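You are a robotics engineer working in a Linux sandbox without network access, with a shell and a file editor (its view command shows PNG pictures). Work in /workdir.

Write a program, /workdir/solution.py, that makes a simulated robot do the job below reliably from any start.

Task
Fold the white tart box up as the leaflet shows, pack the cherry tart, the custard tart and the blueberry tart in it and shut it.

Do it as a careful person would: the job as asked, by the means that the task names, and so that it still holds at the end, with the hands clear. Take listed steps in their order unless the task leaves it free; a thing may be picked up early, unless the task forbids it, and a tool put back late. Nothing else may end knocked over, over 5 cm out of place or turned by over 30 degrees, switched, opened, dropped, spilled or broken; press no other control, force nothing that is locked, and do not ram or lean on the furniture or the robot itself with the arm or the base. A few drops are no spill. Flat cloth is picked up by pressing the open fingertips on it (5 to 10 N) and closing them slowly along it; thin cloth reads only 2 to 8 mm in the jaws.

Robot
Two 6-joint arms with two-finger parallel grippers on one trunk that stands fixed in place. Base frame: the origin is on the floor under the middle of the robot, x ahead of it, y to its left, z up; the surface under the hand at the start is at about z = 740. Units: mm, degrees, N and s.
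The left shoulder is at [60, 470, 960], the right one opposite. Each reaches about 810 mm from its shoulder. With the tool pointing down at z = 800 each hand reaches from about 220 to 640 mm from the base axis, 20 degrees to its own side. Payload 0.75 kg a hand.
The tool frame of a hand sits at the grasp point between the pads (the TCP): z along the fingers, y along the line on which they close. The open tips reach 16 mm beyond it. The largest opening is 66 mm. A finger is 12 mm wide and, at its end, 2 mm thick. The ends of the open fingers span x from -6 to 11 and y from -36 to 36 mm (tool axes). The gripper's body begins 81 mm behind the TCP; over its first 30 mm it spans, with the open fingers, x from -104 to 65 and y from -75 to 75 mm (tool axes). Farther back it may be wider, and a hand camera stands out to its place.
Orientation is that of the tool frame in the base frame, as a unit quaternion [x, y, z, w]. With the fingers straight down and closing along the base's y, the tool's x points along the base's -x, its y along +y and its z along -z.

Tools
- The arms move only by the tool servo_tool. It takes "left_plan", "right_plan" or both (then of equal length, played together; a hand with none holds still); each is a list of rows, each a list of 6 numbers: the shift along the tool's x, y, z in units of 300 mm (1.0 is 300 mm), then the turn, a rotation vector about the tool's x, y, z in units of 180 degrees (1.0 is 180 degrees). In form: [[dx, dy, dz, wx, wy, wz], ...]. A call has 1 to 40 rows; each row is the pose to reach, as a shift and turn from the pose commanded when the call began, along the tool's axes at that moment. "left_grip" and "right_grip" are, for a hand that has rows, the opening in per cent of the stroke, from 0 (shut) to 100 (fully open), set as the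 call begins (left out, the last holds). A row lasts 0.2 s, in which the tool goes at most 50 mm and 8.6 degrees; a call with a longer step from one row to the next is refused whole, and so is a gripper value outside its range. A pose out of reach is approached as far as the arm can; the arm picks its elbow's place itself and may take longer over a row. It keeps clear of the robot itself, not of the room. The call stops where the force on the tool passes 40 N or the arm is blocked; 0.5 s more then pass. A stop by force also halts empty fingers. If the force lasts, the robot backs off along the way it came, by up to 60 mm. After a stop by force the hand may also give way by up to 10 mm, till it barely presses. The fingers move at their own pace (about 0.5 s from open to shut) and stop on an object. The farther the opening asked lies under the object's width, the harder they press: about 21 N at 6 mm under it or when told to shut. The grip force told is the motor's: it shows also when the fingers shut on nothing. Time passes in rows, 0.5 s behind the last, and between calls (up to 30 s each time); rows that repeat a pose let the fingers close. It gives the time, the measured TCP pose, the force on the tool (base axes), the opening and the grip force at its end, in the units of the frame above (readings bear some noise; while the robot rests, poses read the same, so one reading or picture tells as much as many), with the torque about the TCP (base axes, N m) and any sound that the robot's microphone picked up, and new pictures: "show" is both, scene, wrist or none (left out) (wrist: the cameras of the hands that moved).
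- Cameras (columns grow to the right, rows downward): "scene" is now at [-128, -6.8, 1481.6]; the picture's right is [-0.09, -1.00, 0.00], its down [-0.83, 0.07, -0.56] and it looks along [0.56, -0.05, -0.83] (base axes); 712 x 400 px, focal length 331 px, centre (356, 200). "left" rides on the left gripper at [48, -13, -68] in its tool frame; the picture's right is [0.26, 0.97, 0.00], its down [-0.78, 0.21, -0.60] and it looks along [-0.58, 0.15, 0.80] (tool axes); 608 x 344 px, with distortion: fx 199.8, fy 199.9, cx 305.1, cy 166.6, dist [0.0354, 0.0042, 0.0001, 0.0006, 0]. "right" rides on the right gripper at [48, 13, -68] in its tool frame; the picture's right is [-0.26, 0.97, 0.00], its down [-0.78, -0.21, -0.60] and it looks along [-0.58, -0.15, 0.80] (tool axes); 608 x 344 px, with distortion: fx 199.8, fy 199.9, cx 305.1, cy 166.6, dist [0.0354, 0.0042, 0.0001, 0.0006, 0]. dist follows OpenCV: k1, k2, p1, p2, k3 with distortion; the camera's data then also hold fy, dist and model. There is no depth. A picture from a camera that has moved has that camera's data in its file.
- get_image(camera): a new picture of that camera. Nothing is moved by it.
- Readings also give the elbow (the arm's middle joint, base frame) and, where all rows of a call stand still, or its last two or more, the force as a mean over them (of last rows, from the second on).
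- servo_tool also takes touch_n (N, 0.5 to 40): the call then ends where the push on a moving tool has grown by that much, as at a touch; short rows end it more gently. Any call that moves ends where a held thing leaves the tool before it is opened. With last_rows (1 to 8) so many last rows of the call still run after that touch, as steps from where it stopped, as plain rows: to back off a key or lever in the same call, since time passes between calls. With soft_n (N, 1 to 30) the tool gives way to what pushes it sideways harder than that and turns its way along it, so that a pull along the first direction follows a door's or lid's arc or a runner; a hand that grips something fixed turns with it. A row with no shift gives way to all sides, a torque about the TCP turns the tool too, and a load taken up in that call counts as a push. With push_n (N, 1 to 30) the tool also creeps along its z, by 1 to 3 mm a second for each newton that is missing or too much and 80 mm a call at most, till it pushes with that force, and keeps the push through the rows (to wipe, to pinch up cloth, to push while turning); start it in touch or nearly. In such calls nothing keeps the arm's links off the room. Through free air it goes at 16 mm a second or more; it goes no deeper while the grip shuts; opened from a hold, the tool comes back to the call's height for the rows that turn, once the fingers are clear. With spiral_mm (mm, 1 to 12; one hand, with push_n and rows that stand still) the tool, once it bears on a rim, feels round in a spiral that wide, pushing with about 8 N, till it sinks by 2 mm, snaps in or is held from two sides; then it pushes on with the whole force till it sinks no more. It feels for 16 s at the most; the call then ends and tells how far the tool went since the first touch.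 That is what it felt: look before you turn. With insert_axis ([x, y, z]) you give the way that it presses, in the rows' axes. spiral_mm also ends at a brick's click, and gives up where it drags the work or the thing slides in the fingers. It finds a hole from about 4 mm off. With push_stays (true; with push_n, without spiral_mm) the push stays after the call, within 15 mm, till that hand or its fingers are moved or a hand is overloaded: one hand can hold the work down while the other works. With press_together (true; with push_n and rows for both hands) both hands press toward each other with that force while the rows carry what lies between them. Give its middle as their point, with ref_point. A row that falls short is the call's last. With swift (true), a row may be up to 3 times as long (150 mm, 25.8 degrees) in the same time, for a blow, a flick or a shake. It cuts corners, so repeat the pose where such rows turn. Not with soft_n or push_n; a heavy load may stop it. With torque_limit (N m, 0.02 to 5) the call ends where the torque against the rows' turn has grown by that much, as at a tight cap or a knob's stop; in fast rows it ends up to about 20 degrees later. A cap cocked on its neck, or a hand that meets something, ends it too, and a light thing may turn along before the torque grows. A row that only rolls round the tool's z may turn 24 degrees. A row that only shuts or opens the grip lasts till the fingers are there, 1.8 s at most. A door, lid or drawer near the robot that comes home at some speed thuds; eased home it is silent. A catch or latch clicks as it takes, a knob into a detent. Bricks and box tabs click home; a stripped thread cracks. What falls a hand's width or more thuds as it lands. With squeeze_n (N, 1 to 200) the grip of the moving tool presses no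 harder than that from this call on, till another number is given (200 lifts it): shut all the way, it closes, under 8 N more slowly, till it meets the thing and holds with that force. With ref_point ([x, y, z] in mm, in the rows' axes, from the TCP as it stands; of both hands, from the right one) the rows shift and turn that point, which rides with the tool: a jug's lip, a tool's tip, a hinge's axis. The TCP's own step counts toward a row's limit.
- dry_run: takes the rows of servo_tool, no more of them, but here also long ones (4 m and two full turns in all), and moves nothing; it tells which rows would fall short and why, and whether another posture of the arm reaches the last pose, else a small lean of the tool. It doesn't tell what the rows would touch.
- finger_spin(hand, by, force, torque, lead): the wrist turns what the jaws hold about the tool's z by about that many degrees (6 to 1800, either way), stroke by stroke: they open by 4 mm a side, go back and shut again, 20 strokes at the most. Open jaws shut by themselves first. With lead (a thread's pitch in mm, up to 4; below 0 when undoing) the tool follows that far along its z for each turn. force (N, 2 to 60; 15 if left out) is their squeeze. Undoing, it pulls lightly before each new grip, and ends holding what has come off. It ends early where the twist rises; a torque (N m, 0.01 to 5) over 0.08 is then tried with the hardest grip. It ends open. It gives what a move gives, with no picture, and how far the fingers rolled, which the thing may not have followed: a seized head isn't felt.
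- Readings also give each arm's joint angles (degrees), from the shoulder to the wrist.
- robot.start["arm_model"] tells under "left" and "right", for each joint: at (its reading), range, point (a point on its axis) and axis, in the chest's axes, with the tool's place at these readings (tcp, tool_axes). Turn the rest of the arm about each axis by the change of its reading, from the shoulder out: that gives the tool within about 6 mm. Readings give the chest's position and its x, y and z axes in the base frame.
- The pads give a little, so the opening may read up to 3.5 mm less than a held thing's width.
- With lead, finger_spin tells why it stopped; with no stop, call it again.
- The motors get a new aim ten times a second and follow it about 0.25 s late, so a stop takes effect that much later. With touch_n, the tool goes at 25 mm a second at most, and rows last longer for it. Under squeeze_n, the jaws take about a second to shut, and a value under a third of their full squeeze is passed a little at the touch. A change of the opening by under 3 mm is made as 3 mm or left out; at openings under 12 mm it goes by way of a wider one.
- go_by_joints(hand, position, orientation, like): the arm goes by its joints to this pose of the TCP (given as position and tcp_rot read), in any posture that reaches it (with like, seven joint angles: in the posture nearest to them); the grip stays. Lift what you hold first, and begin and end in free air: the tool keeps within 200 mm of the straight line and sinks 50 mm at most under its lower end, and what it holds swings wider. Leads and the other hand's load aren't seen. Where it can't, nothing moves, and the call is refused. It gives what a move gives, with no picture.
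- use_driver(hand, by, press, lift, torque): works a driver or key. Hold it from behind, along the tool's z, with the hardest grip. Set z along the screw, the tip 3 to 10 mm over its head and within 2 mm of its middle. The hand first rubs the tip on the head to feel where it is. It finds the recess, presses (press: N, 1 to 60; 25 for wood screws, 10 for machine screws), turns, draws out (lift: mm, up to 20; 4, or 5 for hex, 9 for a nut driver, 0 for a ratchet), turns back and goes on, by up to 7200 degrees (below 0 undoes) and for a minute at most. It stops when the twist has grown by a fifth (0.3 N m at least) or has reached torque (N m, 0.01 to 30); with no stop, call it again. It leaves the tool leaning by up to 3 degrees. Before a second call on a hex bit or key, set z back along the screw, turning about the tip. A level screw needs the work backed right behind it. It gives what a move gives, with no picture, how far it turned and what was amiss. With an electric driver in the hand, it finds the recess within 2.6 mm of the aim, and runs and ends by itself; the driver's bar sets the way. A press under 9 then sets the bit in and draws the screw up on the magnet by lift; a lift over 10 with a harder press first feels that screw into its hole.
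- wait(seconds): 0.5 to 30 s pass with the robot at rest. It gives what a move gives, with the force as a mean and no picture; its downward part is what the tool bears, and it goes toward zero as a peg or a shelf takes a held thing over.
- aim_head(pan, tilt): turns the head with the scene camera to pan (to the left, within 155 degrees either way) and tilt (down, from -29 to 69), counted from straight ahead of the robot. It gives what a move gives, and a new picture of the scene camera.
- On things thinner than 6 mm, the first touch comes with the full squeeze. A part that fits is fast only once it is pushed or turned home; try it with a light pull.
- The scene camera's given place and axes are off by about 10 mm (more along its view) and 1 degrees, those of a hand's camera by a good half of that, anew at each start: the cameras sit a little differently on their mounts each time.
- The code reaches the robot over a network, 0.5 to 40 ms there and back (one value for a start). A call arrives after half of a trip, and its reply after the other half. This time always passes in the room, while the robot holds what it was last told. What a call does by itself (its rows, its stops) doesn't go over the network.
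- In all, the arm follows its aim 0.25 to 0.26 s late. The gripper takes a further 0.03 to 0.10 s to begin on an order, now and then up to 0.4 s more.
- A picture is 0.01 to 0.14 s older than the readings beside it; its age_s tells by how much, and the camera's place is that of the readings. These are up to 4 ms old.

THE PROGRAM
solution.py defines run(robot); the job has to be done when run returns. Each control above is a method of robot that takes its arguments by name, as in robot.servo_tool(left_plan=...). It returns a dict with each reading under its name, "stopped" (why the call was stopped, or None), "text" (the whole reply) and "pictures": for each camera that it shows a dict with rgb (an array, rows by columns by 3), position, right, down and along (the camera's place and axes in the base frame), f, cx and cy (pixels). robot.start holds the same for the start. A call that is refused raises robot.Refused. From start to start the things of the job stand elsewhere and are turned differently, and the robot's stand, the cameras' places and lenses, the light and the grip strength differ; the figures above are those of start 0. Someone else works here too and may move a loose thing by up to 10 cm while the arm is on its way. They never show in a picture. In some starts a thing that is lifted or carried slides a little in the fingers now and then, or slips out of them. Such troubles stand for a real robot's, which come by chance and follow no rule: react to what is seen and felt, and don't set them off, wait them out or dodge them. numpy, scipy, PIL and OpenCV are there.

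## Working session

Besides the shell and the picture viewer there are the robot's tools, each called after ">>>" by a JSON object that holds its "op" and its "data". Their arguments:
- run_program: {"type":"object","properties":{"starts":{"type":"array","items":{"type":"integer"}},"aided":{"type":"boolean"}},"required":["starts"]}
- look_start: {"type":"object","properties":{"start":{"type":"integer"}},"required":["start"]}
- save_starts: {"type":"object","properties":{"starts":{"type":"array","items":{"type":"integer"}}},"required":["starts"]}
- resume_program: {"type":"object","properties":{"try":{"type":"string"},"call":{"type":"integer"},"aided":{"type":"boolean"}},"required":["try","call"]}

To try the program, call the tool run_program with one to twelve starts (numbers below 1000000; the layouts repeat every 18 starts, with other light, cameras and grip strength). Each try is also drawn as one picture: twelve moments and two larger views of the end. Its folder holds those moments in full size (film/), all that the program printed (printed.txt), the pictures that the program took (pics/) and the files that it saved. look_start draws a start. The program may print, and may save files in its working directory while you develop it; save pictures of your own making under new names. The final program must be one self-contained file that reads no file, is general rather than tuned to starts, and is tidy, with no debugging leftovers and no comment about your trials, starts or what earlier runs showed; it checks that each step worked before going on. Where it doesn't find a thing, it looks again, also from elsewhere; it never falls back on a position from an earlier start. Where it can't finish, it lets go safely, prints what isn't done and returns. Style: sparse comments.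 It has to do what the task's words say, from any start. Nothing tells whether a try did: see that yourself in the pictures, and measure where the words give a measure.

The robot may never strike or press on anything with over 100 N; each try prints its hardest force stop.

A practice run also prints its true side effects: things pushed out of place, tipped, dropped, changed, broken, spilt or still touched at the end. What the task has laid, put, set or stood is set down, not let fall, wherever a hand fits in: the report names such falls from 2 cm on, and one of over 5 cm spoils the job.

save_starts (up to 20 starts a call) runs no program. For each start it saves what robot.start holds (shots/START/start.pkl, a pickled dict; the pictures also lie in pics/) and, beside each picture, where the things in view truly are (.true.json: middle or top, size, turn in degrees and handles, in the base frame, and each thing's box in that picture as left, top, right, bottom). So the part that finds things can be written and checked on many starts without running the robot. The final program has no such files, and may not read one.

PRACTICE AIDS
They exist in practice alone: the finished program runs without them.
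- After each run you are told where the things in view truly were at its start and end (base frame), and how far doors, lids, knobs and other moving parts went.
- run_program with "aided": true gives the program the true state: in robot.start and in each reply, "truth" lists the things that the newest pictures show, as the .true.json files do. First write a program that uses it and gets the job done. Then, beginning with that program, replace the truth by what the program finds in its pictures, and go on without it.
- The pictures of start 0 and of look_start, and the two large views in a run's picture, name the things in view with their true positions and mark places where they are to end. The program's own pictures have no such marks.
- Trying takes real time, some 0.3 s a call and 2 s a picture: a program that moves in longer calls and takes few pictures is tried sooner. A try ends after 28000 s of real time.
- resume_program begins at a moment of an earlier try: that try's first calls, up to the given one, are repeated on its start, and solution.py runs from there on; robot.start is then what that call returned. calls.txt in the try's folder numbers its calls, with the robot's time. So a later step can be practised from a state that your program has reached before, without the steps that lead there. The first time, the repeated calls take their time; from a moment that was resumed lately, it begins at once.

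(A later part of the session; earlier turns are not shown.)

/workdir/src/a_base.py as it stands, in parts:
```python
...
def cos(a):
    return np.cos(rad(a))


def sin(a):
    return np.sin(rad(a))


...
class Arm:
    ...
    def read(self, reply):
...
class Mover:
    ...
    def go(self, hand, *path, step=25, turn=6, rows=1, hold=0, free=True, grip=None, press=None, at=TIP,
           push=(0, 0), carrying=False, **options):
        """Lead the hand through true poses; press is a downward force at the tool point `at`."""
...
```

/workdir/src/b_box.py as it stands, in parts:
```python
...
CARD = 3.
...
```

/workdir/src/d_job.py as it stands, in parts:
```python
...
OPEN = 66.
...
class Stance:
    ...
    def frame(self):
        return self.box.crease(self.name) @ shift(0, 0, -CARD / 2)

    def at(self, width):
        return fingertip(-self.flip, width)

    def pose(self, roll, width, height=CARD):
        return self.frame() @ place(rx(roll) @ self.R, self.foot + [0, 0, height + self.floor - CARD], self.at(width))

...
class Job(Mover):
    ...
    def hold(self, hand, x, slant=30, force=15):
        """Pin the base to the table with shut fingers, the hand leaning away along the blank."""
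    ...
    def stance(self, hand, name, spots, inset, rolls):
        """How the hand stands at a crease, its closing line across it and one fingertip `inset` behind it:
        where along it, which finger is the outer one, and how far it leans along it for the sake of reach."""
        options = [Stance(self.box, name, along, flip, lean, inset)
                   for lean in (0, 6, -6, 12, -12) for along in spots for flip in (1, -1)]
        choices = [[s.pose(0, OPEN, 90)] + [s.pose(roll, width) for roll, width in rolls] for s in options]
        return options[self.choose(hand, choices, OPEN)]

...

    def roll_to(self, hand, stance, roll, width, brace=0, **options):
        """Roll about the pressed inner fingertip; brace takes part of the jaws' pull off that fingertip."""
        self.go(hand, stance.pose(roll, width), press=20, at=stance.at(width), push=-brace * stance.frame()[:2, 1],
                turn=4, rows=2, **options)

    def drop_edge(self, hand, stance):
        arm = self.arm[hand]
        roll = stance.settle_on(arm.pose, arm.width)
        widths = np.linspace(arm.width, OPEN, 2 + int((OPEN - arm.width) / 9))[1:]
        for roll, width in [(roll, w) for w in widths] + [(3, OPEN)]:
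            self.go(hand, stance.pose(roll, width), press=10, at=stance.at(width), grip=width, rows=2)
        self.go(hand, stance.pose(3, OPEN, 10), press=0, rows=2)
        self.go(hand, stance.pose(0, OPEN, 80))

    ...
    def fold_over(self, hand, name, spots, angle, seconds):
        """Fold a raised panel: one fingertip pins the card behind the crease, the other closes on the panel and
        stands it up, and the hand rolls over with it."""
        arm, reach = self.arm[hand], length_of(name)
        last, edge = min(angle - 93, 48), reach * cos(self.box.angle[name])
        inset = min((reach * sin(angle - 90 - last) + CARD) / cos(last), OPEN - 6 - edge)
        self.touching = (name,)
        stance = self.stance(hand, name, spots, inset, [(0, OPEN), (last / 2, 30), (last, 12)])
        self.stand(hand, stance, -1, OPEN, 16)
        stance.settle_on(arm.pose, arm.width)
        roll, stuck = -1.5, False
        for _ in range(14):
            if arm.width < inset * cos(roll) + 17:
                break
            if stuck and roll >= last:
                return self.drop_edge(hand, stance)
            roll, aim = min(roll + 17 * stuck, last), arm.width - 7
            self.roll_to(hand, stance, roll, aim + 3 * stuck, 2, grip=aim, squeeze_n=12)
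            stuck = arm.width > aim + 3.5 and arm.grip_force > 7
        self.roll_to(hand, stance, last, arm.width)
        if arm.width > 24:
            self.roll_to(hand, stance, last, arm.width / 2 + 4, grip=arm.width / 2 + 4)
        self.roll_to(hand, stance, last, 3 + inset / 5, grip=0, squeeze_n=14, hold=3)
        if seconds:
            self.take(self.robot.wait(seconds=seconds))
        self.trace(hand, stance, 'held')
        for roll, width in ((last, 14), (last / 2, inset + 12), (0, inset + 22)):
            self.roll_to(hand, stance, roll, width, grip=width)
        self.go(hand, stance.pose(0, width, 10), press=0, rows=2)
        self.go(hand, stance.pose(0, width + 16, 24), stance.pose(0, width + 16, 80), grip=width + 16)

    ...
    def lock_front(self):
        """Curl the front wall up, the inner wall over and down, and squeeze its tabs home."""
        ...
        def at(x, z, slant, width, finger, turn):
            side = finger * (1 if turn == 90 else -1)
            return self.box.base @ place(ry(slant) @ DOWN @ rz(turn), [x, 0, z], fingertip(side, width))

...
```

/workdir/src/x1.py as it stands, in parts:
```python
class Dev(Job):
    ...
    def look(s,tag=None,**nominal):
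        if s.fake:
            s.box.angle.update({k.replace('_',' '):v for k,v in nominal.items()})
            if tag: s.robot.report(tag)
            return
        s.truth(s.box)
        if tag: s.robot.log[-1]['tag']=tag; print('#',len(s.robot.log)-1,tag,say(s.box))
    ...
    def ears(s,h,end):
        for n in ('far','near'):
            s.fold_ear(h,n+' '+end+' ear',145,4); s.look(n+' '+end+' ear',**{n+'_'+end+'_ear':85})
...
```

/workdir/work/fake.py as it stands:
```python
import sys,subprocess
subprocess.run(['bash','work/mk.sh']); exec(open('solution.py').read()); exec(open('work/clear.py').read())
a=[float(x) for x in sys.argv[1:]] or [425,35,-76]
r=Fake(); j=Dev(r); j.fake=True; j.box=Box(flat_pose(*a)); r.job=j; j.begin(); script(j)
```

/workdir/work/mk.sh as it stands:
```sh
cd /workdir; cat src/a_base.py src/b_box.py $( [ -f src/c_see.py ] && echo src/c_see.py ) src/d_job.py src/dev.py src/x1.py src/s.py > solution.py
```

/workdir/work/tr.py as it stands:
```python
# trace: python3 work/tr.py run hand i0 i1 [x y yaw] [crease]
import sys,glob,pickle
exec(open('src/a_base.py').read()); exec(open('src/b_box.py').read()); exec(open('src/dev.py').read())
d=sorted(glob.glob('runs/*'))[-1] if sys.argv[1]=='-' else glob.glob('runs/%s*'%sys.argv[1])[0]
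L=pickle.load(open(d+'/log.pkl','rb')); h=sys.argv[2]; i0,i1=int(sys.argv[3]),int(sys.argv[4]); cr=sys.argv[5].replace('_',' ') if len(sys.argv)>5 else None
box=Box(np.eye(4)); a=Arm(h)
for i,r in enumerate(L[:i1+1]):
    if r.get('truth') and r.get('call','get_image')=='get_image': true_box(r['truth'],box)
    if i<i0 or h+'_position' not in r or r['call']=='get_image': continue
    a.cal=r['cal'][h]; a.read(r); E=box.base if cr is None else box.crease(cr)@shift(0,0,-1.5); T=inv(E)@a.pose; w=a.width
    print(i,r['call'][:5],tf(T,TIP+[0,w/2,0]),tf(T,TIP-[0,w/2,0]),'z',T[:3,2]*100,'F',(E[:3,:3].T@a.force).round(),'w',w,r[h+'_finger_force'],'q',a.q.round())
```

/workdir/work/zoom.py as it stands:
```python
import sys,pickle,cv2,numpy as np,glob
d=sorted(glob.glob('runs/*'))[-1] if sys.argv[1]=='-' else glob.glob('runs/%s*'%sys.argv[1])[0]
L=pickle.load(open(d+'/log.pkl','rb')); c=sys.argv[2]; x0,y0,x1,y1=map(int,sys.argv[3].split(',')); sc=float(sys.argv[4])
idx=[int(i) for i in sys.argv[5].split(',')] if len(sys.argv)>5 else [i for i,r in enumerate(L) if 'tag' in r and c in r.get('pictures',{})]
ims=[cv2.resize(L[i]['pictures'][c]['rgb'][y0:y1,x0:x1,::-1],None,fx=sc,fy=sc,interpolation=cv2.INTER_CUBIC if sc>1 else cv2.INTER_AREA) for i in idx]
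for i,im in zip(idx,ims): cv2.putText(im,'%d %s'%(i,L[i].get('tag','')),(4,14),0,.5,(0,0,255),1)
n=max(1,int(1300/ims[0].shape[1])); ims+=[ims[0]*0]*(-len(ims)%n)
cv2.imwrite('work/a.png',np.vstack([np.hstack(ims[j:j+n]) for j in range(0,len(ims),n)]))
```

```bash
cd /workdir; python3 work/tr.py - left 4 69 flap
```

```text
4 servo [-57.5 -98.3  85.6] [-117.8  -98.1   85.9] z [ -0.5  22.  -97.5] F [-0.  0. -3.] w 60.3 0.0 q [ 51.  16. 114.  -2.  61. -21.]
5 servo [-1.7 50.2 86.1] [-1.7 -9.9 90.3] z [  0.   -7.  -99.8] F [ 2. -2. -1.] w 60.3 0.1 q [ 19.   2. 133.   8.  42.  30.]
7 servo [-1.2 50.9  1.2] [-1.3 -9.3  5.5] z [ -1.1  -7.1 -99.7] F [ 0. -1.  1.] w 60.3 0.1 q [ 18.  18. 135.  12.  25.  25.]
8 servo [-0.6 49.3  3.6] [ -0.7 -10.8   7.8] z [ -0.1  -7.  -99.8] F [ 3. -0. -2.] w 60.3 0.2 q [ 19.  17. 135.  11.  25.  27.]
9 servo [-1.8 50.8 -2.7] [-2.1 -9.3  1.2] z [ -0.9  -6.6 -99.8] F [0. 0. 9.] w 60.3 0.1 q [ 19.  18. 135.  12.  24.  26.]
10 servo [-1.7 51.  -2.9] [-2.  -8.6  0.5] z [ -0.1  -5.7 -99.8] F [ 4. -2. 24.] w 59.7 0.0 q [ 19.  18. 135.  10.  24.  28.]
11 servo [-2.1 51.6 -3. ] [-2.4 -8.6 -0.4] z [ -0.7  -4.3 -99.9] F [ 1.  0. 22.] w 60.3 0.8 q [ 19.  19. 135.   9.  25.  29.]
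12 servo [-2.3 51.6 -2.8] [-2.3 -8.6 -0.5] z [ -0.6  -3.9 -99.9] F [-1.  1. 28.] w 60.3 0.1 q [ 20.  19. 135.   8.  25.  30.]
13 servo [-2.4 51.8 -2.1] [-2.4 -8.8 -0.3] z [  -0.6   -3.1 -100. ] F [ 1. -0. 21.] w 60.6 1.7 q [ 20.  19. 135.   7.  25.  31.]
14 servo [-2.6 45.2 -1.9] [-2.5 -8.4 -0.2] z [  -0.2   -3.1 -100. ] F [-3.  5. 27.] w 53.7 9.5 q [ 20.  19. 135.   7.  25.  32.]
15 servo [-2.7 45.1 -1.3] [-2.7 -8.6 -0.2] z [  -0.2   -2.1 -100. ] F [-0.  7. 28.] w 53.7 9.1 q [ 21.  19. 134.   6.  26.  34.]
16 servo [-3.3 29.1 13.1] [-3.1 -8.5  0.5] z [  0.2  31.8 -94.8] F [ 1.  1. 20.] w 39.6 0.0 q [ 32.  25. 123. -14.  47.  61.]
17 wait [-3.6 26.4 11.9] [-3.5 -7.8  0.5] z [  0.5  31.5 -94.9] F [ 2. -0. 18.] w 36.0 0.0 q [ 32.  25. 123. -14.  47.  61.]
19 servo [-3.  31.6 14.4] [-3.  -9.   0.5] z [  0.   32.4 -94.6] F [-1.  1. 13.] w 42.9 0.0 q [ 32.  25. 123. -14.  47.  61.]
20 servo [-2.4 38.  16.3] [-2.5 -9.9  0.5] z [  0.2  31.2 -95. ] F [ 3. -2. 10.] w 50.4 0.1 q [ 31.  24. 124. -14.  46.  60.]
21 servo [-2.5 45.5 18.6] [-2.5 -9.8  0.6] z [  0.3  31.  -95.1] F [ 3. -4. 11.] w 58.2 0.2 q [ 31.  23. 124. -14.  46.  60.]
22 servo [-2.4 52.4 20.7] [ -2.4 -10.1   0.5] z [  0.4  30.8 -95.1] F [ 3. -3. 10.] w 65.7 0.1 q [ 30.  23. 125. -15.  45.  60.]
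23 servo [-2.  56.5  3.9] [-2.1 -9.4  0.1] z [ -0.    5.8 -99.8] F [ 3. -3.  8.] w 66.0 0.0 q [ 23.  19. 133.  -2.  30.  42.]
24 servo [-4.5 58.8 11.3] [-4.5 -7.1  7.4] z [ -0.6   5.9 -99.8] F [ 0. -1. -1.] w 66.0 0.1 q [ 22.  17. 133.  -1.  31.  42.]
25 servo [-1.7 57.5 78.7] [-1.9 -8.5 78.5] z [   0.2    0.3 -100. ] F [ 0.  0. -1.] w 66.0 0.0 q [ 21.   4. 133.   3.  42.  36.]
27 servo [-2.2 57.9 90.7] [-2.2 -8.1 90.4] z [  -0.1    0.4 -100. ] F [ 1.  0. -2.] w 66.0 0.0 q [ 20.   2. 132.   3.  45.  36.]
28 servo [ 0.3 49.7 89.1] [  0.2 -11.1  93.2] z [  0.3  -6.6 -99.8] F [ 2. -1. -1.] w 60.9 0.0 q [ 19.   2. 133.   8.  43.  31.]
30 servo [-0.  50.3  4.4] [ -0.1 -10.4   8.8] z [  0.1  -7.2 -99.7] F [ 1. -0.  1.] w 60.9 0.0 q [ 18.  17. 136.  11.  25.  26.]
31 servo [ 0.  49.2  3.9] [  0.3 -11.6   8.3] z [ -0.3  -7.1 -99.7] F [-2.  2.  0.] w 60.9 0.0 q [ 19.  17. 135.  12.  25.  27.]
32 servo [-0.1 49.4 -2.7] [ -0.  -11.4   1.6] z [ -0.5  -7.  -99.8] F [ 1. -0. 11.] w 60.9 0.0 q [ 19.  18. 135.  12.  24.  26.]
33 servo [ 0.2 49.6 -2.7] [  0.3 -10.9   0.8] z [  0.1  -5.9 -99.8] F [-1.  0. 27.] w 60.6 0.0 q [ 19.  18. 135.  10.  24.  28.]
34 servo [ 0.1 49.5 -2.7] [ -0.1 -10.7   0.3] z [ -0.2  -5.  -99.9] F [ 2. -1. 23.] w 60.3 0.1 q [ 19.  18. 135.   9.  24.  29.]
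35 servo [-0.  49.4 -2.7] [ -0.1 -10.8   0.1] z [ -0.1  -4.6 -99.9] F [ 1. -0. 22.] w 60.3 0.0 q [ 19.  19. 135.   9.  24.  30.]
36 servo [ 0.1 50.  -2.5] [ -0.1 -10.8  -0. ] z [  0.2  -4.  -99.9] F [-0.  2. 26.] w 60.9 0.6 q [ 20.  19. 135.   8.  24.  31.]
37 servo [-0.1 50.1 -1.8] [ -0.2 -11.1  -0. ] z [  -0.2   -2.9 -100. ] F [ 0.  1. 27.] w 61.2 0.1 q [ 20.  19. 135.   7.  25.  32.]
38 servo [-0.2 45.1 -1.9] [ -0.3 -11.3  -0.1] z [  -0.    -3.1 -100. ] F [-3.  6. 28.] w 56.4 9.7 q [ 20.  19. 134.   7.  25.  32.]
39 servo [-0.2 45.1 -1. ] [ -0.3 -11.3  -0.1] z [   0.1   -1.5 -100. ] F [-0. 10. 33.] w 56.4 9.8 q [ 21.  19. 134.   5.  26.  35.]
40 servo [-0.3 39.9 17.7] [ -0.3 -11.8   0.3] z [ -0.   32.  -94.7] F [-3.  7. 24.] w 54.6 9.7 q [ 31.  24. 123. -14.  47.  60.]
41 servo [-1.1 29.2 31.2] [ -1.2 -11.    0.8] z [  0.3  60.4 -79.7] F [-0.  7. 24.] w 50.4 7.1 q [ 38.  34. 111. -20.  67.  68.]
42 servo [-1.8 18.8 37.6] [-1.9 -8.   1.1] z [ -0.3  80.8 -59. ] F [-1.  9. 23.] w 45.3 10.1 q [ 42.  44. 100. -23.  85.  71.]
43 wait [-1.8 18.8 37.5] [-1.9 -8.   1. ] z [ -0.3  80.8 -59. ] F [-1.  9. 24.] w 45.3 9.4 q [ 42.  44. 100. -23.  85.  71.]
45 servo [-1.6 22.3 41.5] [-1.6 -8.1  0.5] z [  0.   80.4 -59.5] F [ 2. -3. 11.] w 51.0 0.1 q [ 42.  44. 100. -23.  84.  71.]
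46 servo [-1.4 26.3 46.6] [-1.6 -8.1  0.4] z [ -0.2  80.2 -59.7] F [ 2. -4. 12.] w 57.6 0.1 q [ 42.  43. 101. -23.  84.  71.]
47 servo [-1.3 30.2 51.8] [-1.6 -8.1  0.3] z [ -0.3  80.3 -59.6] F [ 2. -3. 11.] w 64.2 0.0 q [ 41.  43. 101. -23.  84.  71.]
48 servo [-0.8 58.9  4.5] [-0.  -6.7  0.5] z [  0.8   6.  -99.8] F [ 5. -2.  7.] w 65.7 0.6 q [ 22.  19. 133.  -3.  29.  43.]
49 servo [-3.  59.2 11.2] [-2.6 -6.1  7.6] z [ -0.7   5.5 -99.8] F [ 1.  0. -2.] w 65.4 0.0 q [ 22.  17. 133.  -1.  31.  41.]
50 servo [-2.9 57.1 77.7] [-2.7 -8.3 77.6] z [   0.1    0.1 -100. ] F [-0.  0. -2.] w 65.4 0.0 q [ 21.   4. 133.   3.  42.  36.]
52 servo [-1.7 56.6 89.8] [-1.5 -8.8 89.9] z [   0.2   -0.1 -100. ] F [ 1. -0. -2.] w 65.4 0.0 q [ 21.   2. 132.   3.  45.  36.]
53 servo [ 0.5 59.6 90.1] [ 0.6 -5.8 91.2] z [   0.3   -1.7 -100. ] F [ 3. -1. -1.] w 65.4 0.1 q [ 19.   2. 133.   4.  44.  34.]
55 servo [ 0.  61.2  7.2] [ 0.1 -4.2  8.2] z [  -0.6   -1.5 -100. ] F [-1.  0.  1.] w 65.4 0.0 q [ 19.  17. 135.   5.  27.  32.]
56 servo [-0.5 59.8  6.8] [-0.4 -5.6  7.8] z [  -0.4   -1.5 -100. ] F [1. 0. 2.] w 65.4 0.1 q [ 19.  17. 135.   5.  27.  33.]
57 servo [-1.6 60.7 -0.6] [-1.4 -4.7  0.4] z [  -0.6   -1.4 -100. ] F [ 1. -0.  6.] w 65.4 0.0 q [ 19.  18. 135.   5.  26.  33.]
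58 servo [-1.5 53.8 -1.6] [-1.5 -4.1 -0.3] z [   0.1   -2.2 -100. ] F [ 0.  4. 32.] w 57.9 0.1 q [ 20.  18. 136.   6.  25.  33.]
59 servo [-1.7 45.9 -1.2] [-1.7 -4.2 -0.1] z [  -0.3   -2.3 -100. ] F [ 1.  4. 26.] w 50.1 0.1 q [ 20.  18. 135.   6.  25.  33.]
60 servo [-1.8 38.8 -1.1] [-1.8 -4.1 -0.2] z [  -0.    -2.1 -100. ] F [-1.  4. 26.] w 42.9 0.1 q [ 21.  19. 135.   6.  25.  34.]
61 servo [-1.9 32.1 -1. ] [-1.8 -4.2 -0.2] z [  -0.4   -2.2 -100. ] F [-1.  4. 26.] w 36.3 1.2 q [ 21.  19. 134.   6.  26.  34.]
62 servo [-1.9 25.9 -0.7] [-1.8 -4.1 -0.2] z [  -0.4   -1.6 -100. ] F [-1.  5. 28.] w 30.0 0.4 q [ 22.  19. 134.   5.  26.  36.]
63 servo [-1.9 19.8 -0.7] [-1.8 -3.9 -0.1] z [  -0.3   -2.2 -100. ] F [-1.  6. 30.] w 23.7 0.9 q [ 22.  19. 133.   6.  26.  35.]
64 servo [-2.  13.  -0.4] [-2.  -4.1 -0. ] z [  -0.   -2. -100.] F [-1.  6. 29.] w 17.1 0.6 q [ 23.  19. 133.   5.  26.  36.]
65 servo [-2.4  9.8  7.1] [-2.3 -4.6  0.3] z [ -0.   42.4 -90.5] F [-0.  1. 26.] w 15.9 0.0 q [ 35.  29. 118. -16.  54.  65.]
66 servo [-2.2 -0.1  1.4] [-2.2 -2.   0.5] z [ -0.6  43.4 -90.1] F [-2.  4. 29.] w 2.1 14.2 q [ 36.  30. 116. -16.  55.  65.]
68 servo [-1.9  7.6  6.2] [-1.9 -0.7  2.1] z [ -1.   44.3 -89.7] F [-1.  2.  0.] w 9.3 2.3 q [ 35.  30. 117. -16.  56.  65.]
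```

```bash
cd /workdir; python3 - <<'E'
s=open('src/d_job.py').read()
s=s.replace('''    def roll_to(self, hand, stance, roll, width, brace=0, **options):''','''    def roll_to(self, hand, stance, roll, width, brace=0, press=20, **options):''')
s=s.replace('''stance.pose(roll, width), press=20, at=stance.at(width), push=-brace * stance.frame()[:2, 1],
                turn=4''','''stance.pose(roll, width), press=press, at=stance.at(width),
                push=-brace * stance.frame()[:2, 1], turn=4''')
s=s.replace('''        last, edge = min(angle - 93, 48), reach * cos(self.box.angle[name])
        inset = min((reach * sin(angle - 90 - last) + CARD) / cos(last), OPEN - 6 - edge)
''','''        last, edge = min(angle - 93, 48), reach * cos(self.box.angle[name])
        inset = min(max(12 * (angle < 130), (reach * sin(angle - 90 - last) + CARD) / cos(last)), OPEN - 6 - edge)
''')
s=s.replace('''        self.roll_to(hand, stance, last, 3 + inset / 5, grip=0, squeeze_n=14, hold=3)
''','''        if angle < 130:
            self.roll_to(hand, stance, last, inset * cos(last), grip=inset * cos(last), hold=3)
        else:
            self.roll_to(hand, stance, last, 3 + inset / 5, grip=0, squeeze_n=14, hold=3)
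''')
s=s.replace('''        for roll, width in ((last, 14), (last / 2, inset + 12), (0, inset + 22)):
            self.roll_to(hand, stance, roll, width, grip=width)
''','''        self.roll_to(hand, stance, last, arm.width, press=9)
        for roll, width in ((last, arm.width + 9), (last / 2, inset + 14), (0, inset + 22)):
            self.roll_to(hand, stance, roll, width, press=9, grip=width)
''')
s=s.replace('''        for roll, width in [(roll, w) for w in widths] + [(3, OPEN)]:
            self.go(hand, stance.pose(roll, width), press=10, at=stance.at(width), grip=width, rows=2)
''','''        self.roll_to(hand, stance, roll, arm.width, press=12)
        for roll, width in [(roll, w) for w in widths] + [(3, OPEN)]:
            self.roll_to(hand, stance, roll, width, press=10, grip=width)
''')
open('src/d_job.py','w').write(s)
E
bash work/mk.sh; tail -5 runs/036_start8/calls.txt
```

```text
306 394.9 s servo_tool
307 396.9 s servo_tool
308 398.9 s servo_tool
309 398.9 s get_image
310 399.7 s servo_tool
```

>>> {"op": "resume_program", "data": {"try": "035_start8", "call": 242, "aided": true}}

```text
start 8: the program ran to its end; ended at 440 s after 94 calls; force stops 0; side effects: none; picture: runs/037_start8/film.png
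truly, at the start (base frame, mm): white tart box middle [397.0, 5.0, 741.0], turned -4.0 degrees; cherry tart middle [278.0, -252.0, 751.0], turned 103.0 degrees; white tart box inside top [397.0, 6.0, 743.0], turned -4.0 degrees; custard tart middle [487.0, -296.0, 751.0], turned 114.0 degrees; blueberry tart middle [589.0, -265.0, 751.0], turned 117.0 degrees; white tart box left side middle [286.0, 12.0, 741.0], turned to -0.0 degrees (shut 90.0, open 0.0); white tart box left back ear middle [294.0, 127.0, 741.0], turned to 0.0 degrees (shut 90.0, open 0.0); white tart box left front ear middle [279.0, -103.0, 741.0], turned to -0.0 degrees (shut 90.0, open 0.0); white tart box back wall middle [404.0, 120.0, 741.0], turned to -0.0 degrees (shut 90.0, open 0.0); white tart box inner wall middle [385.0, -170.0, 741.0], turned to -0.0 degrees (shut 90.0, open 0.0); white tart box front wall middle [389.0, -111.0, 741.0], turned to -0.0 degrees (shut 90.0, open 0.0); white tart box wall top middle [387.0, -141.0, 741.0], turned to -0.0 degrees (shut 90.0, open 0.0); white tart box left lid wing middle [312.0, 240.0, 741.0], turned to 0.0 degrees (shut 90.0, open 0.0); white tart box right side middle [507.0, -3.0, 741.0], turned to -0.0 degrees (shut 90.0, open 0.0); white tart box lid middle [411.0, 230.0, 741.0], turned to 0.0 degrees (shut 90.0, open 0.0); white tart box right back ear middle [514.0, 112.0, 741.0], turned to 0.0 degrees (shut 90.0, open 0.0)
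truly, at the end (base frame, mm): white tart box middle [422.0, 30.0, 742.0], turned 13.0 degrees; cherry tart middle [278.0, -252.0, 751.0], turned 103.0 degrees; white tart box inside top [421.0, 32.0, 743.0], turned 13.0 degrees; custard tart middle [487.0, -296.0, 751.0], turned 114.0 degrees; blueberry tart middle [589.0, -265.0, 751.0], turned 117.0 degrees; white tart box inner wall middle [461.0, -139.0, 750.0], turned to 17.5 degrees (shut 90.0, open 0.0); white tart box wall top middle [455.0, -112.0, 742.0], turned to 1.0 degrees (shut 90.0, open 0.0); white tart box front wall middle [448.0, -83.0, 742.0], turned to -0.0 degrees (shut 90.0, open 0.0); white tart box left front ear middle [362.0, -102.0, 768.0], turned to -0.2 degrees (shut 90.0, open 0.0); white tart box right front ear middle [534.0, -62.0, 768.0], turned to -4.3 degrees (shut 90.0, open 0.0); white tart box lid flap middle [349.0, 343.0, 760.0], turned to 59.4 degrees (shut 90.0, open 0.0); white tart box left side middle [336.0, 10.0, 768.0], turned to 81.4 degrees (shut 90.0, open 0.0); white tart box right side middle [506.0, 50.0, 768.0], turned to 84.5 degrees (shut 90.0, open 0.0); white tart box left lid wing middle [293.0, 236.0, 762.0], turned to 93.4 degrees (shut 90.0, open 0.0); white tart box right lid wing middle [445.0, 271.0, 762.0], turned to 94.7 degrees (shut 90.0, open 0.0); white tart box lid middle [370.0, 250.0, 741.0], turned to 0.0 degrees (shut 90.0, open 0.0)
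truly, parts that move: white tart box left side turns from 90 (shut) to 0 (open) degrees: -0 at the start, -0 to 81.6 on the way, 81.4 at the end; white tart box left back ear turns from 90 (shut) to 0 (open) degrees: 0 at the start, 0 to 0.1 on the way, 0.1 at the end; white tart box left front ear turns from 90 (shut) to 0 (open) degrees: -0 at the start, -0.3 to -0 on the way, -0.2 at the end; white tart box back wall turns from 90 (shut) to 0 (open) degrees: -0 at the start, -0.1 to -0 on the way, -0 at the end; white tart box inner wall turns from 90 (shut) to 0 (open) degrees: -0 at the start, -0.3 to 39.5 on the way, 17.5 at the end; white tart box front wall turns from 90 (shut) to 0 (open) degrees: -0 at the start, -0.6 to 0.3 on the way, -0 at the end; white tart box wall top turns from 90 (shut) to 0 (open) degrees: -0 at the start, -0.1 to 14.6 on the way, 1 at the end; white tart box left lid wing turns from 90 (shut) to 0 (open) degrees: 0 at the start, 0 to 93.4 on the way, 93.4 at the end
# 3 begin (409.5 37.5 -76.5) ns=82 nw=93 fs=84 fw=95 fbe=-4
    19 rolled out [19.5 37.5] in [-7.6  0.8] roll 53.5 w45.6 f9 Fz26 dy0.2 ang 64
# 27 lift flap (411.3 33.9 -76.1) fla=32 ns=82 nw=93 fs=84 fw=95 fbe=-4
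    44 held out [-0.8  4.9] in [-10.6   0.3] roll 25.3 w10.8 f0 Fz29 dy0.3 ang 113
# 51 fold flap (411.7 33.9 -76.0) fla=60 ns=82 nw=93 fs=84 fw=95 fbe=-4
# 65 slid (423.7 33.2 -76.4) fla=60 ns=81 nw=93 fs=85 fw=95 ffe=-4 fbe=-4
    87 rolled out [39.2 37.3] in [-1.4  3. ] roll 40.5 w53.1 f9 Fz26 dy-0.1 ang 39
# 94 lift top (421.5 30.0 -76.8) top=1 inn=18 fla=59 ns=81 nw=93 fs=84 fw=95 ffe=-4 fbe=-4
```

```bash
cd /workdir; tail -2 runs/037_start8/calls.txt; cat > src/s.py <<'E'
def script(s):
    if s.fake: s.box.angle.update({'near side':81,'far side':84,'near wing':93,'far wing':95,'flap':60,'inner':18})
    s.hold('left',-20); s.look('held')
    s.ears('right','front')
    s.lock_front(); s.look('locked')
E
python3 work/fake.py
```

```text
335 440.2 s servo_tool
336 440.2 s get_image
held                   t=  8 
far front ear          t= 21 hands 18 rail
near front ear         t= 37 hands 25 rail | box 12 r finger+1/near side
locked                 t= 71 hands 27 rail | box 9 r finger+1/far front ear
```

>>> {"op": "resume_program", "data": {"try": "037_start8", "call": 336, "aided": true}}

```text
start 8: the program ran to its end; ended at 529 s after 62 calls; force stops 0; side effects: tart box is still touched; picture: runs/038_start8/film.png
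truly, at the start (base frame, mm): white tart box middle [397.0, 5.0, 741.0], turned -4.0 degrees; cherry tart middle [278.0, -252.0, 751.0], turned 103.0 degrees; white tart box inside top [397.0, 6.0, 743.0], turned -4.0 degrees; custard tart middle [487.0, -296.0, 751.0], turned 114.0 degrees; blueberry tart middle [589.0, -265.0, 751.0], turned 117.0 degrees; white tart box left side middle [286.0, 12.0, 741.0], turned to -0.0 degrees (shut 90.0, open 0.0); white tart box left back ear middle [294.0, 127.0, 741.0], turned to 0.0 degrees (shut 90.0, open 0.0); white tart box left front ear middle [279.0, -103.0, 741.0], turned to -0.0 degrees (shut 90.0, open 0.0); white tart box back wall middle [404.0, 120.0, 741.0], turned to -0.0 degrees (shut 90.0, open 0.0); white tart box inner wall middle [385.0, -170.0, 741.0], turned to -0.0 degrees (shut 90.0, open 0.0); white tart box front wall middle [389.0, -111.0, 741.0], turned to -0.0 degrees (shut 90.0, open 0.0); white tart box wall top middle [387.0, -141.0, 741.0], turned to -0.0 degrees (shut 90.0, open 0.0); white tart box left lid wing middle [312.0, 240.0, 741.0], turned to 0.0 degrees (shut 90.0, open 0.0); white tart box right side middle [507.0, -3.0, 741.0], turned to -0.0 degrees (shut 90.0, open 0.0); white tart box lid middle [411.0, 230.0, 741.0], turned to 0.0 degrees (shut 90.0, open 0.0); white tart box right back ear middle [514.0, 112.0, 741.0], turned to 0.0 degrees (shut 90.0, open 0.0)
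truly, at the end (base frame, mm): white tart box middle [431.0, 37.0, 741.0], turned 19.0 degrees; cherry tart middle [278.0, -252.0, 751.0], turned 103.0 degrees; white tart box inside top [430.0, 38.0, 743.0], turned 19.0 degrees; custard tart middle [487.0, -296.0, 751.0], turned 114.0 degrees; blueberry tart middle [589.0, -265.0, 751.0], turned 117.0 degrees; white tart box back wall middle [394.0, 146.0, 742.0], turned to 0.0 degrees (shut 90.0, open 0.0); white tart box left side middle [348.0, 8.0, 768.0], turned to 81.8 degrees (shut 90.0, open 0.0); white tart box right side middle [513.0, 64.0, 768.0], turned to 84.5 degrees (shut 90.0, open 0.0); white tart box front wall middle [468.0, -73.0, 741.0], turned to -0.0 degrees (shut 90.0, open 0.0); white tart box inner wall middle [486.0, -126.0, 756.0], turned to 26.8 degrees (shut 90.0, open 0.0); white tart box wall top middle [478.0, -101.0, 742.0], turned to 4.7 degrees (shut 90.0, open 0.0); white tart box right front ear middle [549.0, -45.0, 768.0], turned to 1.4 degrees (shut 90.0, open 0.0); white tart box left front ear middle [385.0, -100.0, 768.0], turned to 1.4 degrees (shut 90.0, open 0.0); white tart box left back ear middle [310.0, 117.0, 768.0], turned to -1.1 degrees (shut 90.0, open 0.0); white tart box right back ear middle [478.0, 174.0, 768.0], turned to -4.3 degrees (shut 90.0, open 0.0); white tart box lid middle [358.0, 251.0, 742.0], turned to -0.1 degrees (shut 90.0, open 0.0)
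truly, parts that move: white tart box left side turns from 90 (shut) to 0 (open) degrees: -0 at the start, -0 to 114.3 on the way, 81.8 at the end; white tart box left back ear turns from 90 (shut) to 0 (open) degrees: 0 at the start, -1.1 to 0.1 on the way, -1.1 at the end; white tart box left front ear turns from 90 (shut) to 0 (open) degrees: -0 at the start, -1.1 to 1.5 on the way, 1.4 at the end; white tart box back wall turns from 90 (shut) to 0 (open) degrees: -0 at the start, -0.1 to 0.1 on the way, 0 at the end; white tart box inner wall turns from 90 (shut) to 0 (open) degrees: -0 at the start, -0.3 to 39.5 on the way, 26.8 at the end; white tart box front wall turns from 90 (shut) to 0 (open) degrees: -0 at the start, -0.6 to 0.9 on the way, -0 at the end; white tart box wall top turns from 90 (shut) to 0 (open) degrees: -0 at the start, -0.1 to 14.6 on the way, 4.7 at the end; white tart box left lid wing turns from 90 (shut) to 0 (open) degrees: 0 at the start, 0 to 93.4 on the way, 93.4 at the end
n=18 fla=59 ns=81 nw=93 fs=100 fw=95 ffe=1 fbe=-4 l F[-1.  1. 17.] m[ 0.  0. -3.] w0 r F[ 2. -7. 15.] m[ 31. -24.  11.] w0
# 20 far front ear (421.4 30.2 -76.8) inn=18 fla=59 ns=81 nw=93 fs=85 fw=95 ffe=2 fbe=-4
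    28 near front ear (431.2 37.1 -71.4) fro=1 top=1 inn=18 fla=59 ns=114 nw=93 nfe=-1 nbe=-1 fs=84 fw=95 ffe=1 fbe=-4 l F[ 1.  3. 20.] m[ 7.  6. -3.] w0 r F[ 1.  3. -1.] m[-4.  4. -1.] w0
# 31 near front ear (431.3 36.9 -71.3) fro=1 top=1 inn=18 fla=59 ns=82 nw=93 nfe=1 nbe=-1 fs=84 fw=95 ffe=1 fbe=-4
    39 raised (431.3 36.8 -71.3) top=5 inn=27 fla=59 ns=82 nw=93 nfe=2 nbe=-1 fs=84 fw=95 ffe=1 fbe=-4 l F[ 1.  3. 19.] m[ 7.  6. -2.] w0 r F[ 3.  1. -2.] m[ 0. -2. -0.] w0
    42 80 (431.0 36.8 -71.2) top=5 inn=27 fla=59 ns=82 nw=93 nfe=2 nbe=-1 fs=84 fw=95 ffe=1 fbe=-4 l F[ 1.  2. 19.] m[ 7.  6. -2.] w0 r F[-2. -1.  1.] m[ 1. -2. -3.] w55
    44 trail (431.0 36.8 -71.2) top=5 inn=27 fla=59 ns=82 nw=93 nfe=2 nbe=-1 fs=84 fw=95 ffe=1 fbe=-4 l F[ 0.  2. 18.] m[ 7.  5. -2.] w0 r F[-1. -0.  2.] m[-1.  0. -1.] w55
    46 20 (431.0 36.8 -71.2) top=5 inn=27 fla=59 ns=82 nw=93 nfe=2 nbe=-1 fs=84 fw=95 ffe=1 fbe=-4 l F[ 1.  3. 19.] m[ 7.  5. -2.] w0 r F[-4. -3.  1.] m[ 0. -2. -1.] w48
    48 0 (431.0 36.8 -71.2) top=5 inn=27 fla=59 ns=82 nw=93 nfe=2 nbe=-1 fs=84 fw=95 ffe=1 fbe=-4 l F[ 0.  2. 18.] m[ 7.  5. -2.] w0 r F[-3. -4.  0.] m[ 0. -1. -1.] w42
    50 down (431.0 36.8 -71.2) top=5 inn=27 fla=59 ns=82 nw=93 nfe=2 nbe=-1 fs=84 fw=95 ffe=1 fbe=-4 l F[ 0.  2. 18.] m[ 7.  5. -2.] w0 r F[-4. -4.  1.] m[ 1. -2. -1.] w32
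    52 w24 (431.0 36.8 -71.2) top=5 inn=27 fla=59 ns=82 nw=93 nfe=2 nbe=-1 fs=84 fw=95 ffe=1 fbe=-4 l F[-0.  1. 18.] m[ 7.  5. -2.] w0 r F[-3. -5.  0.] m[ 1. -2. -1.] w24
    54 w17 (431.0 36.8 -71.2) top=5 inn=27 fla=59 ns=82 nw=93 nfe=2 nbe=-1 fs=84 fw=95 ffe=1 fbe=-4 l F[ 0.  2. 18.] m[ 7.  5. -2.] w0 r F[-4. -4.  1.] m[ 1. -3. -1.] w17
    56 w12 (431.0 36.8 -71.2) top=5 inn=27 fla=59 ns=82 nw=93 nfe=2 nbe=-1 fs=84 fw=95 ffe=1 fbe=-4 l F[ 1.  1. 18.] m[ 7.  5. -2.] w0 r F[-3. -4.  1.] m[ 2. -2. -2.] w12
    58 shut (431.0 36.8 -71.2) top=5 inn=27 fla=59 ns=82 nw=93 nfe=1 nbe=-1 fs=84 fw=95 ffe=1 fbe=-4 l F[ 0.  2. 18.] m[ 7.  5. -2.] w0 r F[-1. -2.  0.] m[ 2. -2. -2.] w0
    60 open (431.0 36.8 -71.2) top=5 inn=27 fla=59 ns=82 nw=93 nfe=1 nbe=-1 fs=84 fw=95 ffe=1 fbe=-4 l F[ 0.  2. 18.] m[ 7.  5. -2.] w0 r F[ 5.  5. -1.] m[ 1. -1. -0.] w20
# 62 locked (431.0 36.8 -71.2) top=5 inn=27 fla=59 ns=82 nw=93 nfe=1 nbe=-1 fs=84 fw=95 ffe=1 fbe=-4
```

```bash
cd /workdir; head -8 runs/038_start8/printed.txt | cut -c1-250; python3 work/tr.py - right 10 40; python3 work/zoom.py - scene 200,80,520,300 2 $(python3 -c "
import pickle
L=pickle.load(open('runs/038_start8/log.pkl','rb'));print(','.join([str(i) for i,r in enumerate(L) if 'tag' in r][2:8]))")
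```

```text
# 3 begin (421.5 30.0 -76.8) top=1 inn=18 fla=59 ns=81 nw=93 fs=84 fw=95 ffe=-4
# 8 held (421.5 30.1 -76.8) top=1 inn=18 fla=59 ns=81 nw=93 fs=84 fw=95 ffe=-4 fbe=-4
    17 far front ear (421.4 30.2 -76.8) inn=18 fla=59 ns=81 nw=93 fs=100 fw=95 ffe=1 fbe=-4 l F[-1.  1. 17.] m[ 0.  0. -3.] w0 r F[ 2. -7. 15.] m[ 31. -24.  11.] w0
# 20 far front ear (421.4 30.2 -76.8) inn=18 fla=59 ns=81 nw=93 fs=85 fw=95 ffe=2 fbe=-4
    28 near front ear (431.2 37.1 -71.4) fro=1 top=1 inn=18 fla=59 ns=114 nw=93 nfe=-1 nbe=-1 fs=84 fw=95 ffe=1 fbe=-4 l F[ 1.  3. 20.] m[ 7.  6. -3.] w0 r F[ 1.  3. -1.] m[-4.  4. -1.] w0
# 31 near front ear (431.3 36.9 -71.3) fro=1 top=1 inn=18 fla=59 ns=82 nw=93 nfe=1 nbe=-1 fs=84 fw=95 ffe=1 fbe=-4
    39 raised (431.3 36.8 -71.3) top=5 inn=27 fla=59 ns=82 nw=93 nfe=2 nbe=-1 fs=84 fw=95 ffe=1 fbe=-4 l F[ 1.  3. 19.] m[ 7.  6. -2.] w0 r F[ 3.  1. -2.] m[ 0. -2. -0.] w0
    42 80 (431.0 36.8 -71.2) top=5 inn=27 fla=59 ns=82 nw=93 nfe=2 nbe=-1 fs=84 fw=95 ffe=1 fbe=-4 l F[ 1.  2. 19.] m[ 7.  6. -2.] w0 r F[-2. -1.  1.] m[ 1. -2. -3.] w55
10 servo [108.3 125.6  84. ] [108.3 125.6  84. ] z [-25.1  45.9 -85.2] F [ 1. -5.  0.] w 0.0 23.6 q [41. 49. 60. -0. 38. -2.]
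11 servo [110.  123.3  29.1] [110.  123.3  29.1] z [-24.6  45.6 -85.5] F [-1.  1.  0.] w 0.0 24.2 q [41. 54. 62. -0. 31. -3.]
12 servo [106.2 127.9  34.9] [106.2 127.9  34.9] z [-26.1  47.  -84.3] F [ 2. -4.  1.] w 0.0 24.3 q [41. 54. 61.  0. 31. -3.]
13 servo [108.3 124.3  30. ] [108.3 124.3  30. ] z [-25.2  45.9 -85.2] F [-2.  2. -0.] w 0.0 23.9 q [41. 54. 61. -0. 31. -3.]
14 servo [106.7 127.2  33.5] [106.7 127.2  33.5] z [-25.6  47.1 -84.4] F [-1.  1. -2.] w 0.0 24.0 q [41. 54. 61. -0. 31. -2.]
15 servo [85.3 86.3 47.2] [85.3 86.3 47.2] z [-22.9  48.7 -84.3] F [10. -4.  9.] w 0.0 23.3 q [46. 47. 72. -9. 27. 11.]
16 servo [85.3 88.5 47.3] [85.3 88.5 47.3] z [-23.   50.  -83.5] F [ 7.  0. 15.] w 0.0 24.0 q [ 46.  47.  72. -10.  26.  13.]
18 wait [85.4 88.5 47.1] [85.4 88.5 47.1] z [-23.   50.2 -83.4] F [ 7.  1. 13.] w 0.0 23.9 q [ 46.  47.  72. -10.  26.  13.]
19 servo [105.7  67.8  79.8] [105.7  67.8  79.8] z [-25.5  45.6 -85.3] F [-0.  1. -2.] w 0.0 23.8 q [44. 40. 79. -3. 28.  2.]
21 servo [105.2  67.9  85.8] [105.2  67.9  85.8] z [-25.5  45.6 -85.3] F [-1.  0. -2.] w 0.0 24.3 q [44. 39. 79. -3. 29.  2.]
22 servo [ 114.1 -115.2   89.2] [ 114.1 -115.2   89.2] z [ -7.5  11.6 -99. ] F [-2.  3. -1.] w 0.0 23.5 q [  55.   23.  101.   -4.   47. -128.]
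23 servo [ 112.7 -114.1   29.3] [ 112.7 -114.1   29.3] z [ -7.9  12.2 -98.9] F [-1.  1.  2.] w 0.0 23.9 q [  55.   30.  103.   -4.   37. -128.]
24 servo [ 62.2 -62.   36.5] [ 62.2 -62.   36.5] z [ -6.7  10.7 -99.2] F [ 2. -3.  0.] w 0.0 24.1 q [  55.   41.   80.   -4.   50. -128.]
25 servo [ 61.4 -58.7  36.8] [ 61.4 -58.7  36.8] z [ -7.4  10.8 -99.1] F [ 2. -5.  2.] w 0.0 24.4 q [  55.   41.   79.   -4.   50. -129.]
26 servo [ 61.3 -57.7  36.5] [ 61.3 -57.7  36.5] z [ -8.   10.7 -99.1] F [-3.  2. -1.] w 0.0 23.9 q [  55.   41.   79.   -3.   50. -130.]
27 servo [ 62.1 -57.9  36.5] [ 62.1 -57.9  36.5] z [ -8.4  10.8 -99.1] F [-3.  2. -1.] w 0.0 23.5 q [  55.   41.   80.   -3.   50. -130.]
29 wait [ 61.1 -74.8  37.1] [ 61.1 -74.8  37.1] z [ -7.3  11.6 -99.1] F [-3.  2. -1.] w 0.0 24.1 q [  55.   41.   80.   -3.   50. -130.]
30 servo [103.  -82.1  81.6] [103.  -82.1  81.6] z [ -6.7  11.7 -99.1] F [-2.  2. -2.] w 0.0 24.5 q [  51.   32.   88.   -3.   51. -133.]
32 servo [102.9 -80.8  99.9] [102.9 -80.8  99.9] z [ -6.8  11.9 -99. ] F [-0. -0. -3.] w 0.0 23.9 q [  51.   30.   86.   -3.   54. -133.]
33 servo [219.6  -0.6  99.6] [219.6  -0.6  99.6] z [-57.   -0.5 -82.2] F [-0. -1.  0.] w 0.0 23.8 q [ 22.  41.  73.  35.  67. -12.]
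34 servo [218.6  -1.7   2.9] [218.6  -1.7   2.9] z [-57.2  -0.2 -82. ] F [ 1. -3.  1.] w 0.0 24.1 q [ 22.  52.  75.  39.  59. -20.]
35 servo [217.9  -1.4   3.1] [217.9  -1.4   3.1] z [-57.3  -0.1 -82. ] F [-0. -2. -0.] w 0.0 24.1 q [ 22.  52.  75.  39.  58. -19.]
36 servo [218.5  -1.7   3.1] [218.5  -1.7   3.1] z [-57.1  -0.5 -82.1] F [-0. -2.  0.] w 0.0 24.4 q [ 22.  52.  75.  38.  59. -20.]
37 servo [218.3  -0.8   4.5] [218.3  -0.8   4.5] z [-57.2  -0.3 -82. ] F [-0.  2. -2.] w 0.0 23.8 q [ 22.  52.  74.  39.  59. -19.]
38 servo [116.9  -0.3  75.6] [116.9  -0.3  75.6] z [-66.6   0.1 -74.6] F [-0.  3. -2.] w 0.0 23.8 q [ 31.  47.  71.  45.  61. -11.]
40 servo [ 74.2  -1.4 111.4] [115.4  -1.7  75.1] z [-66.2  -0.5 -74.9] F [ 0.  1. -2.] w 54.9 0.1 q [33. 46. 69. 44. 62. -6.]
```

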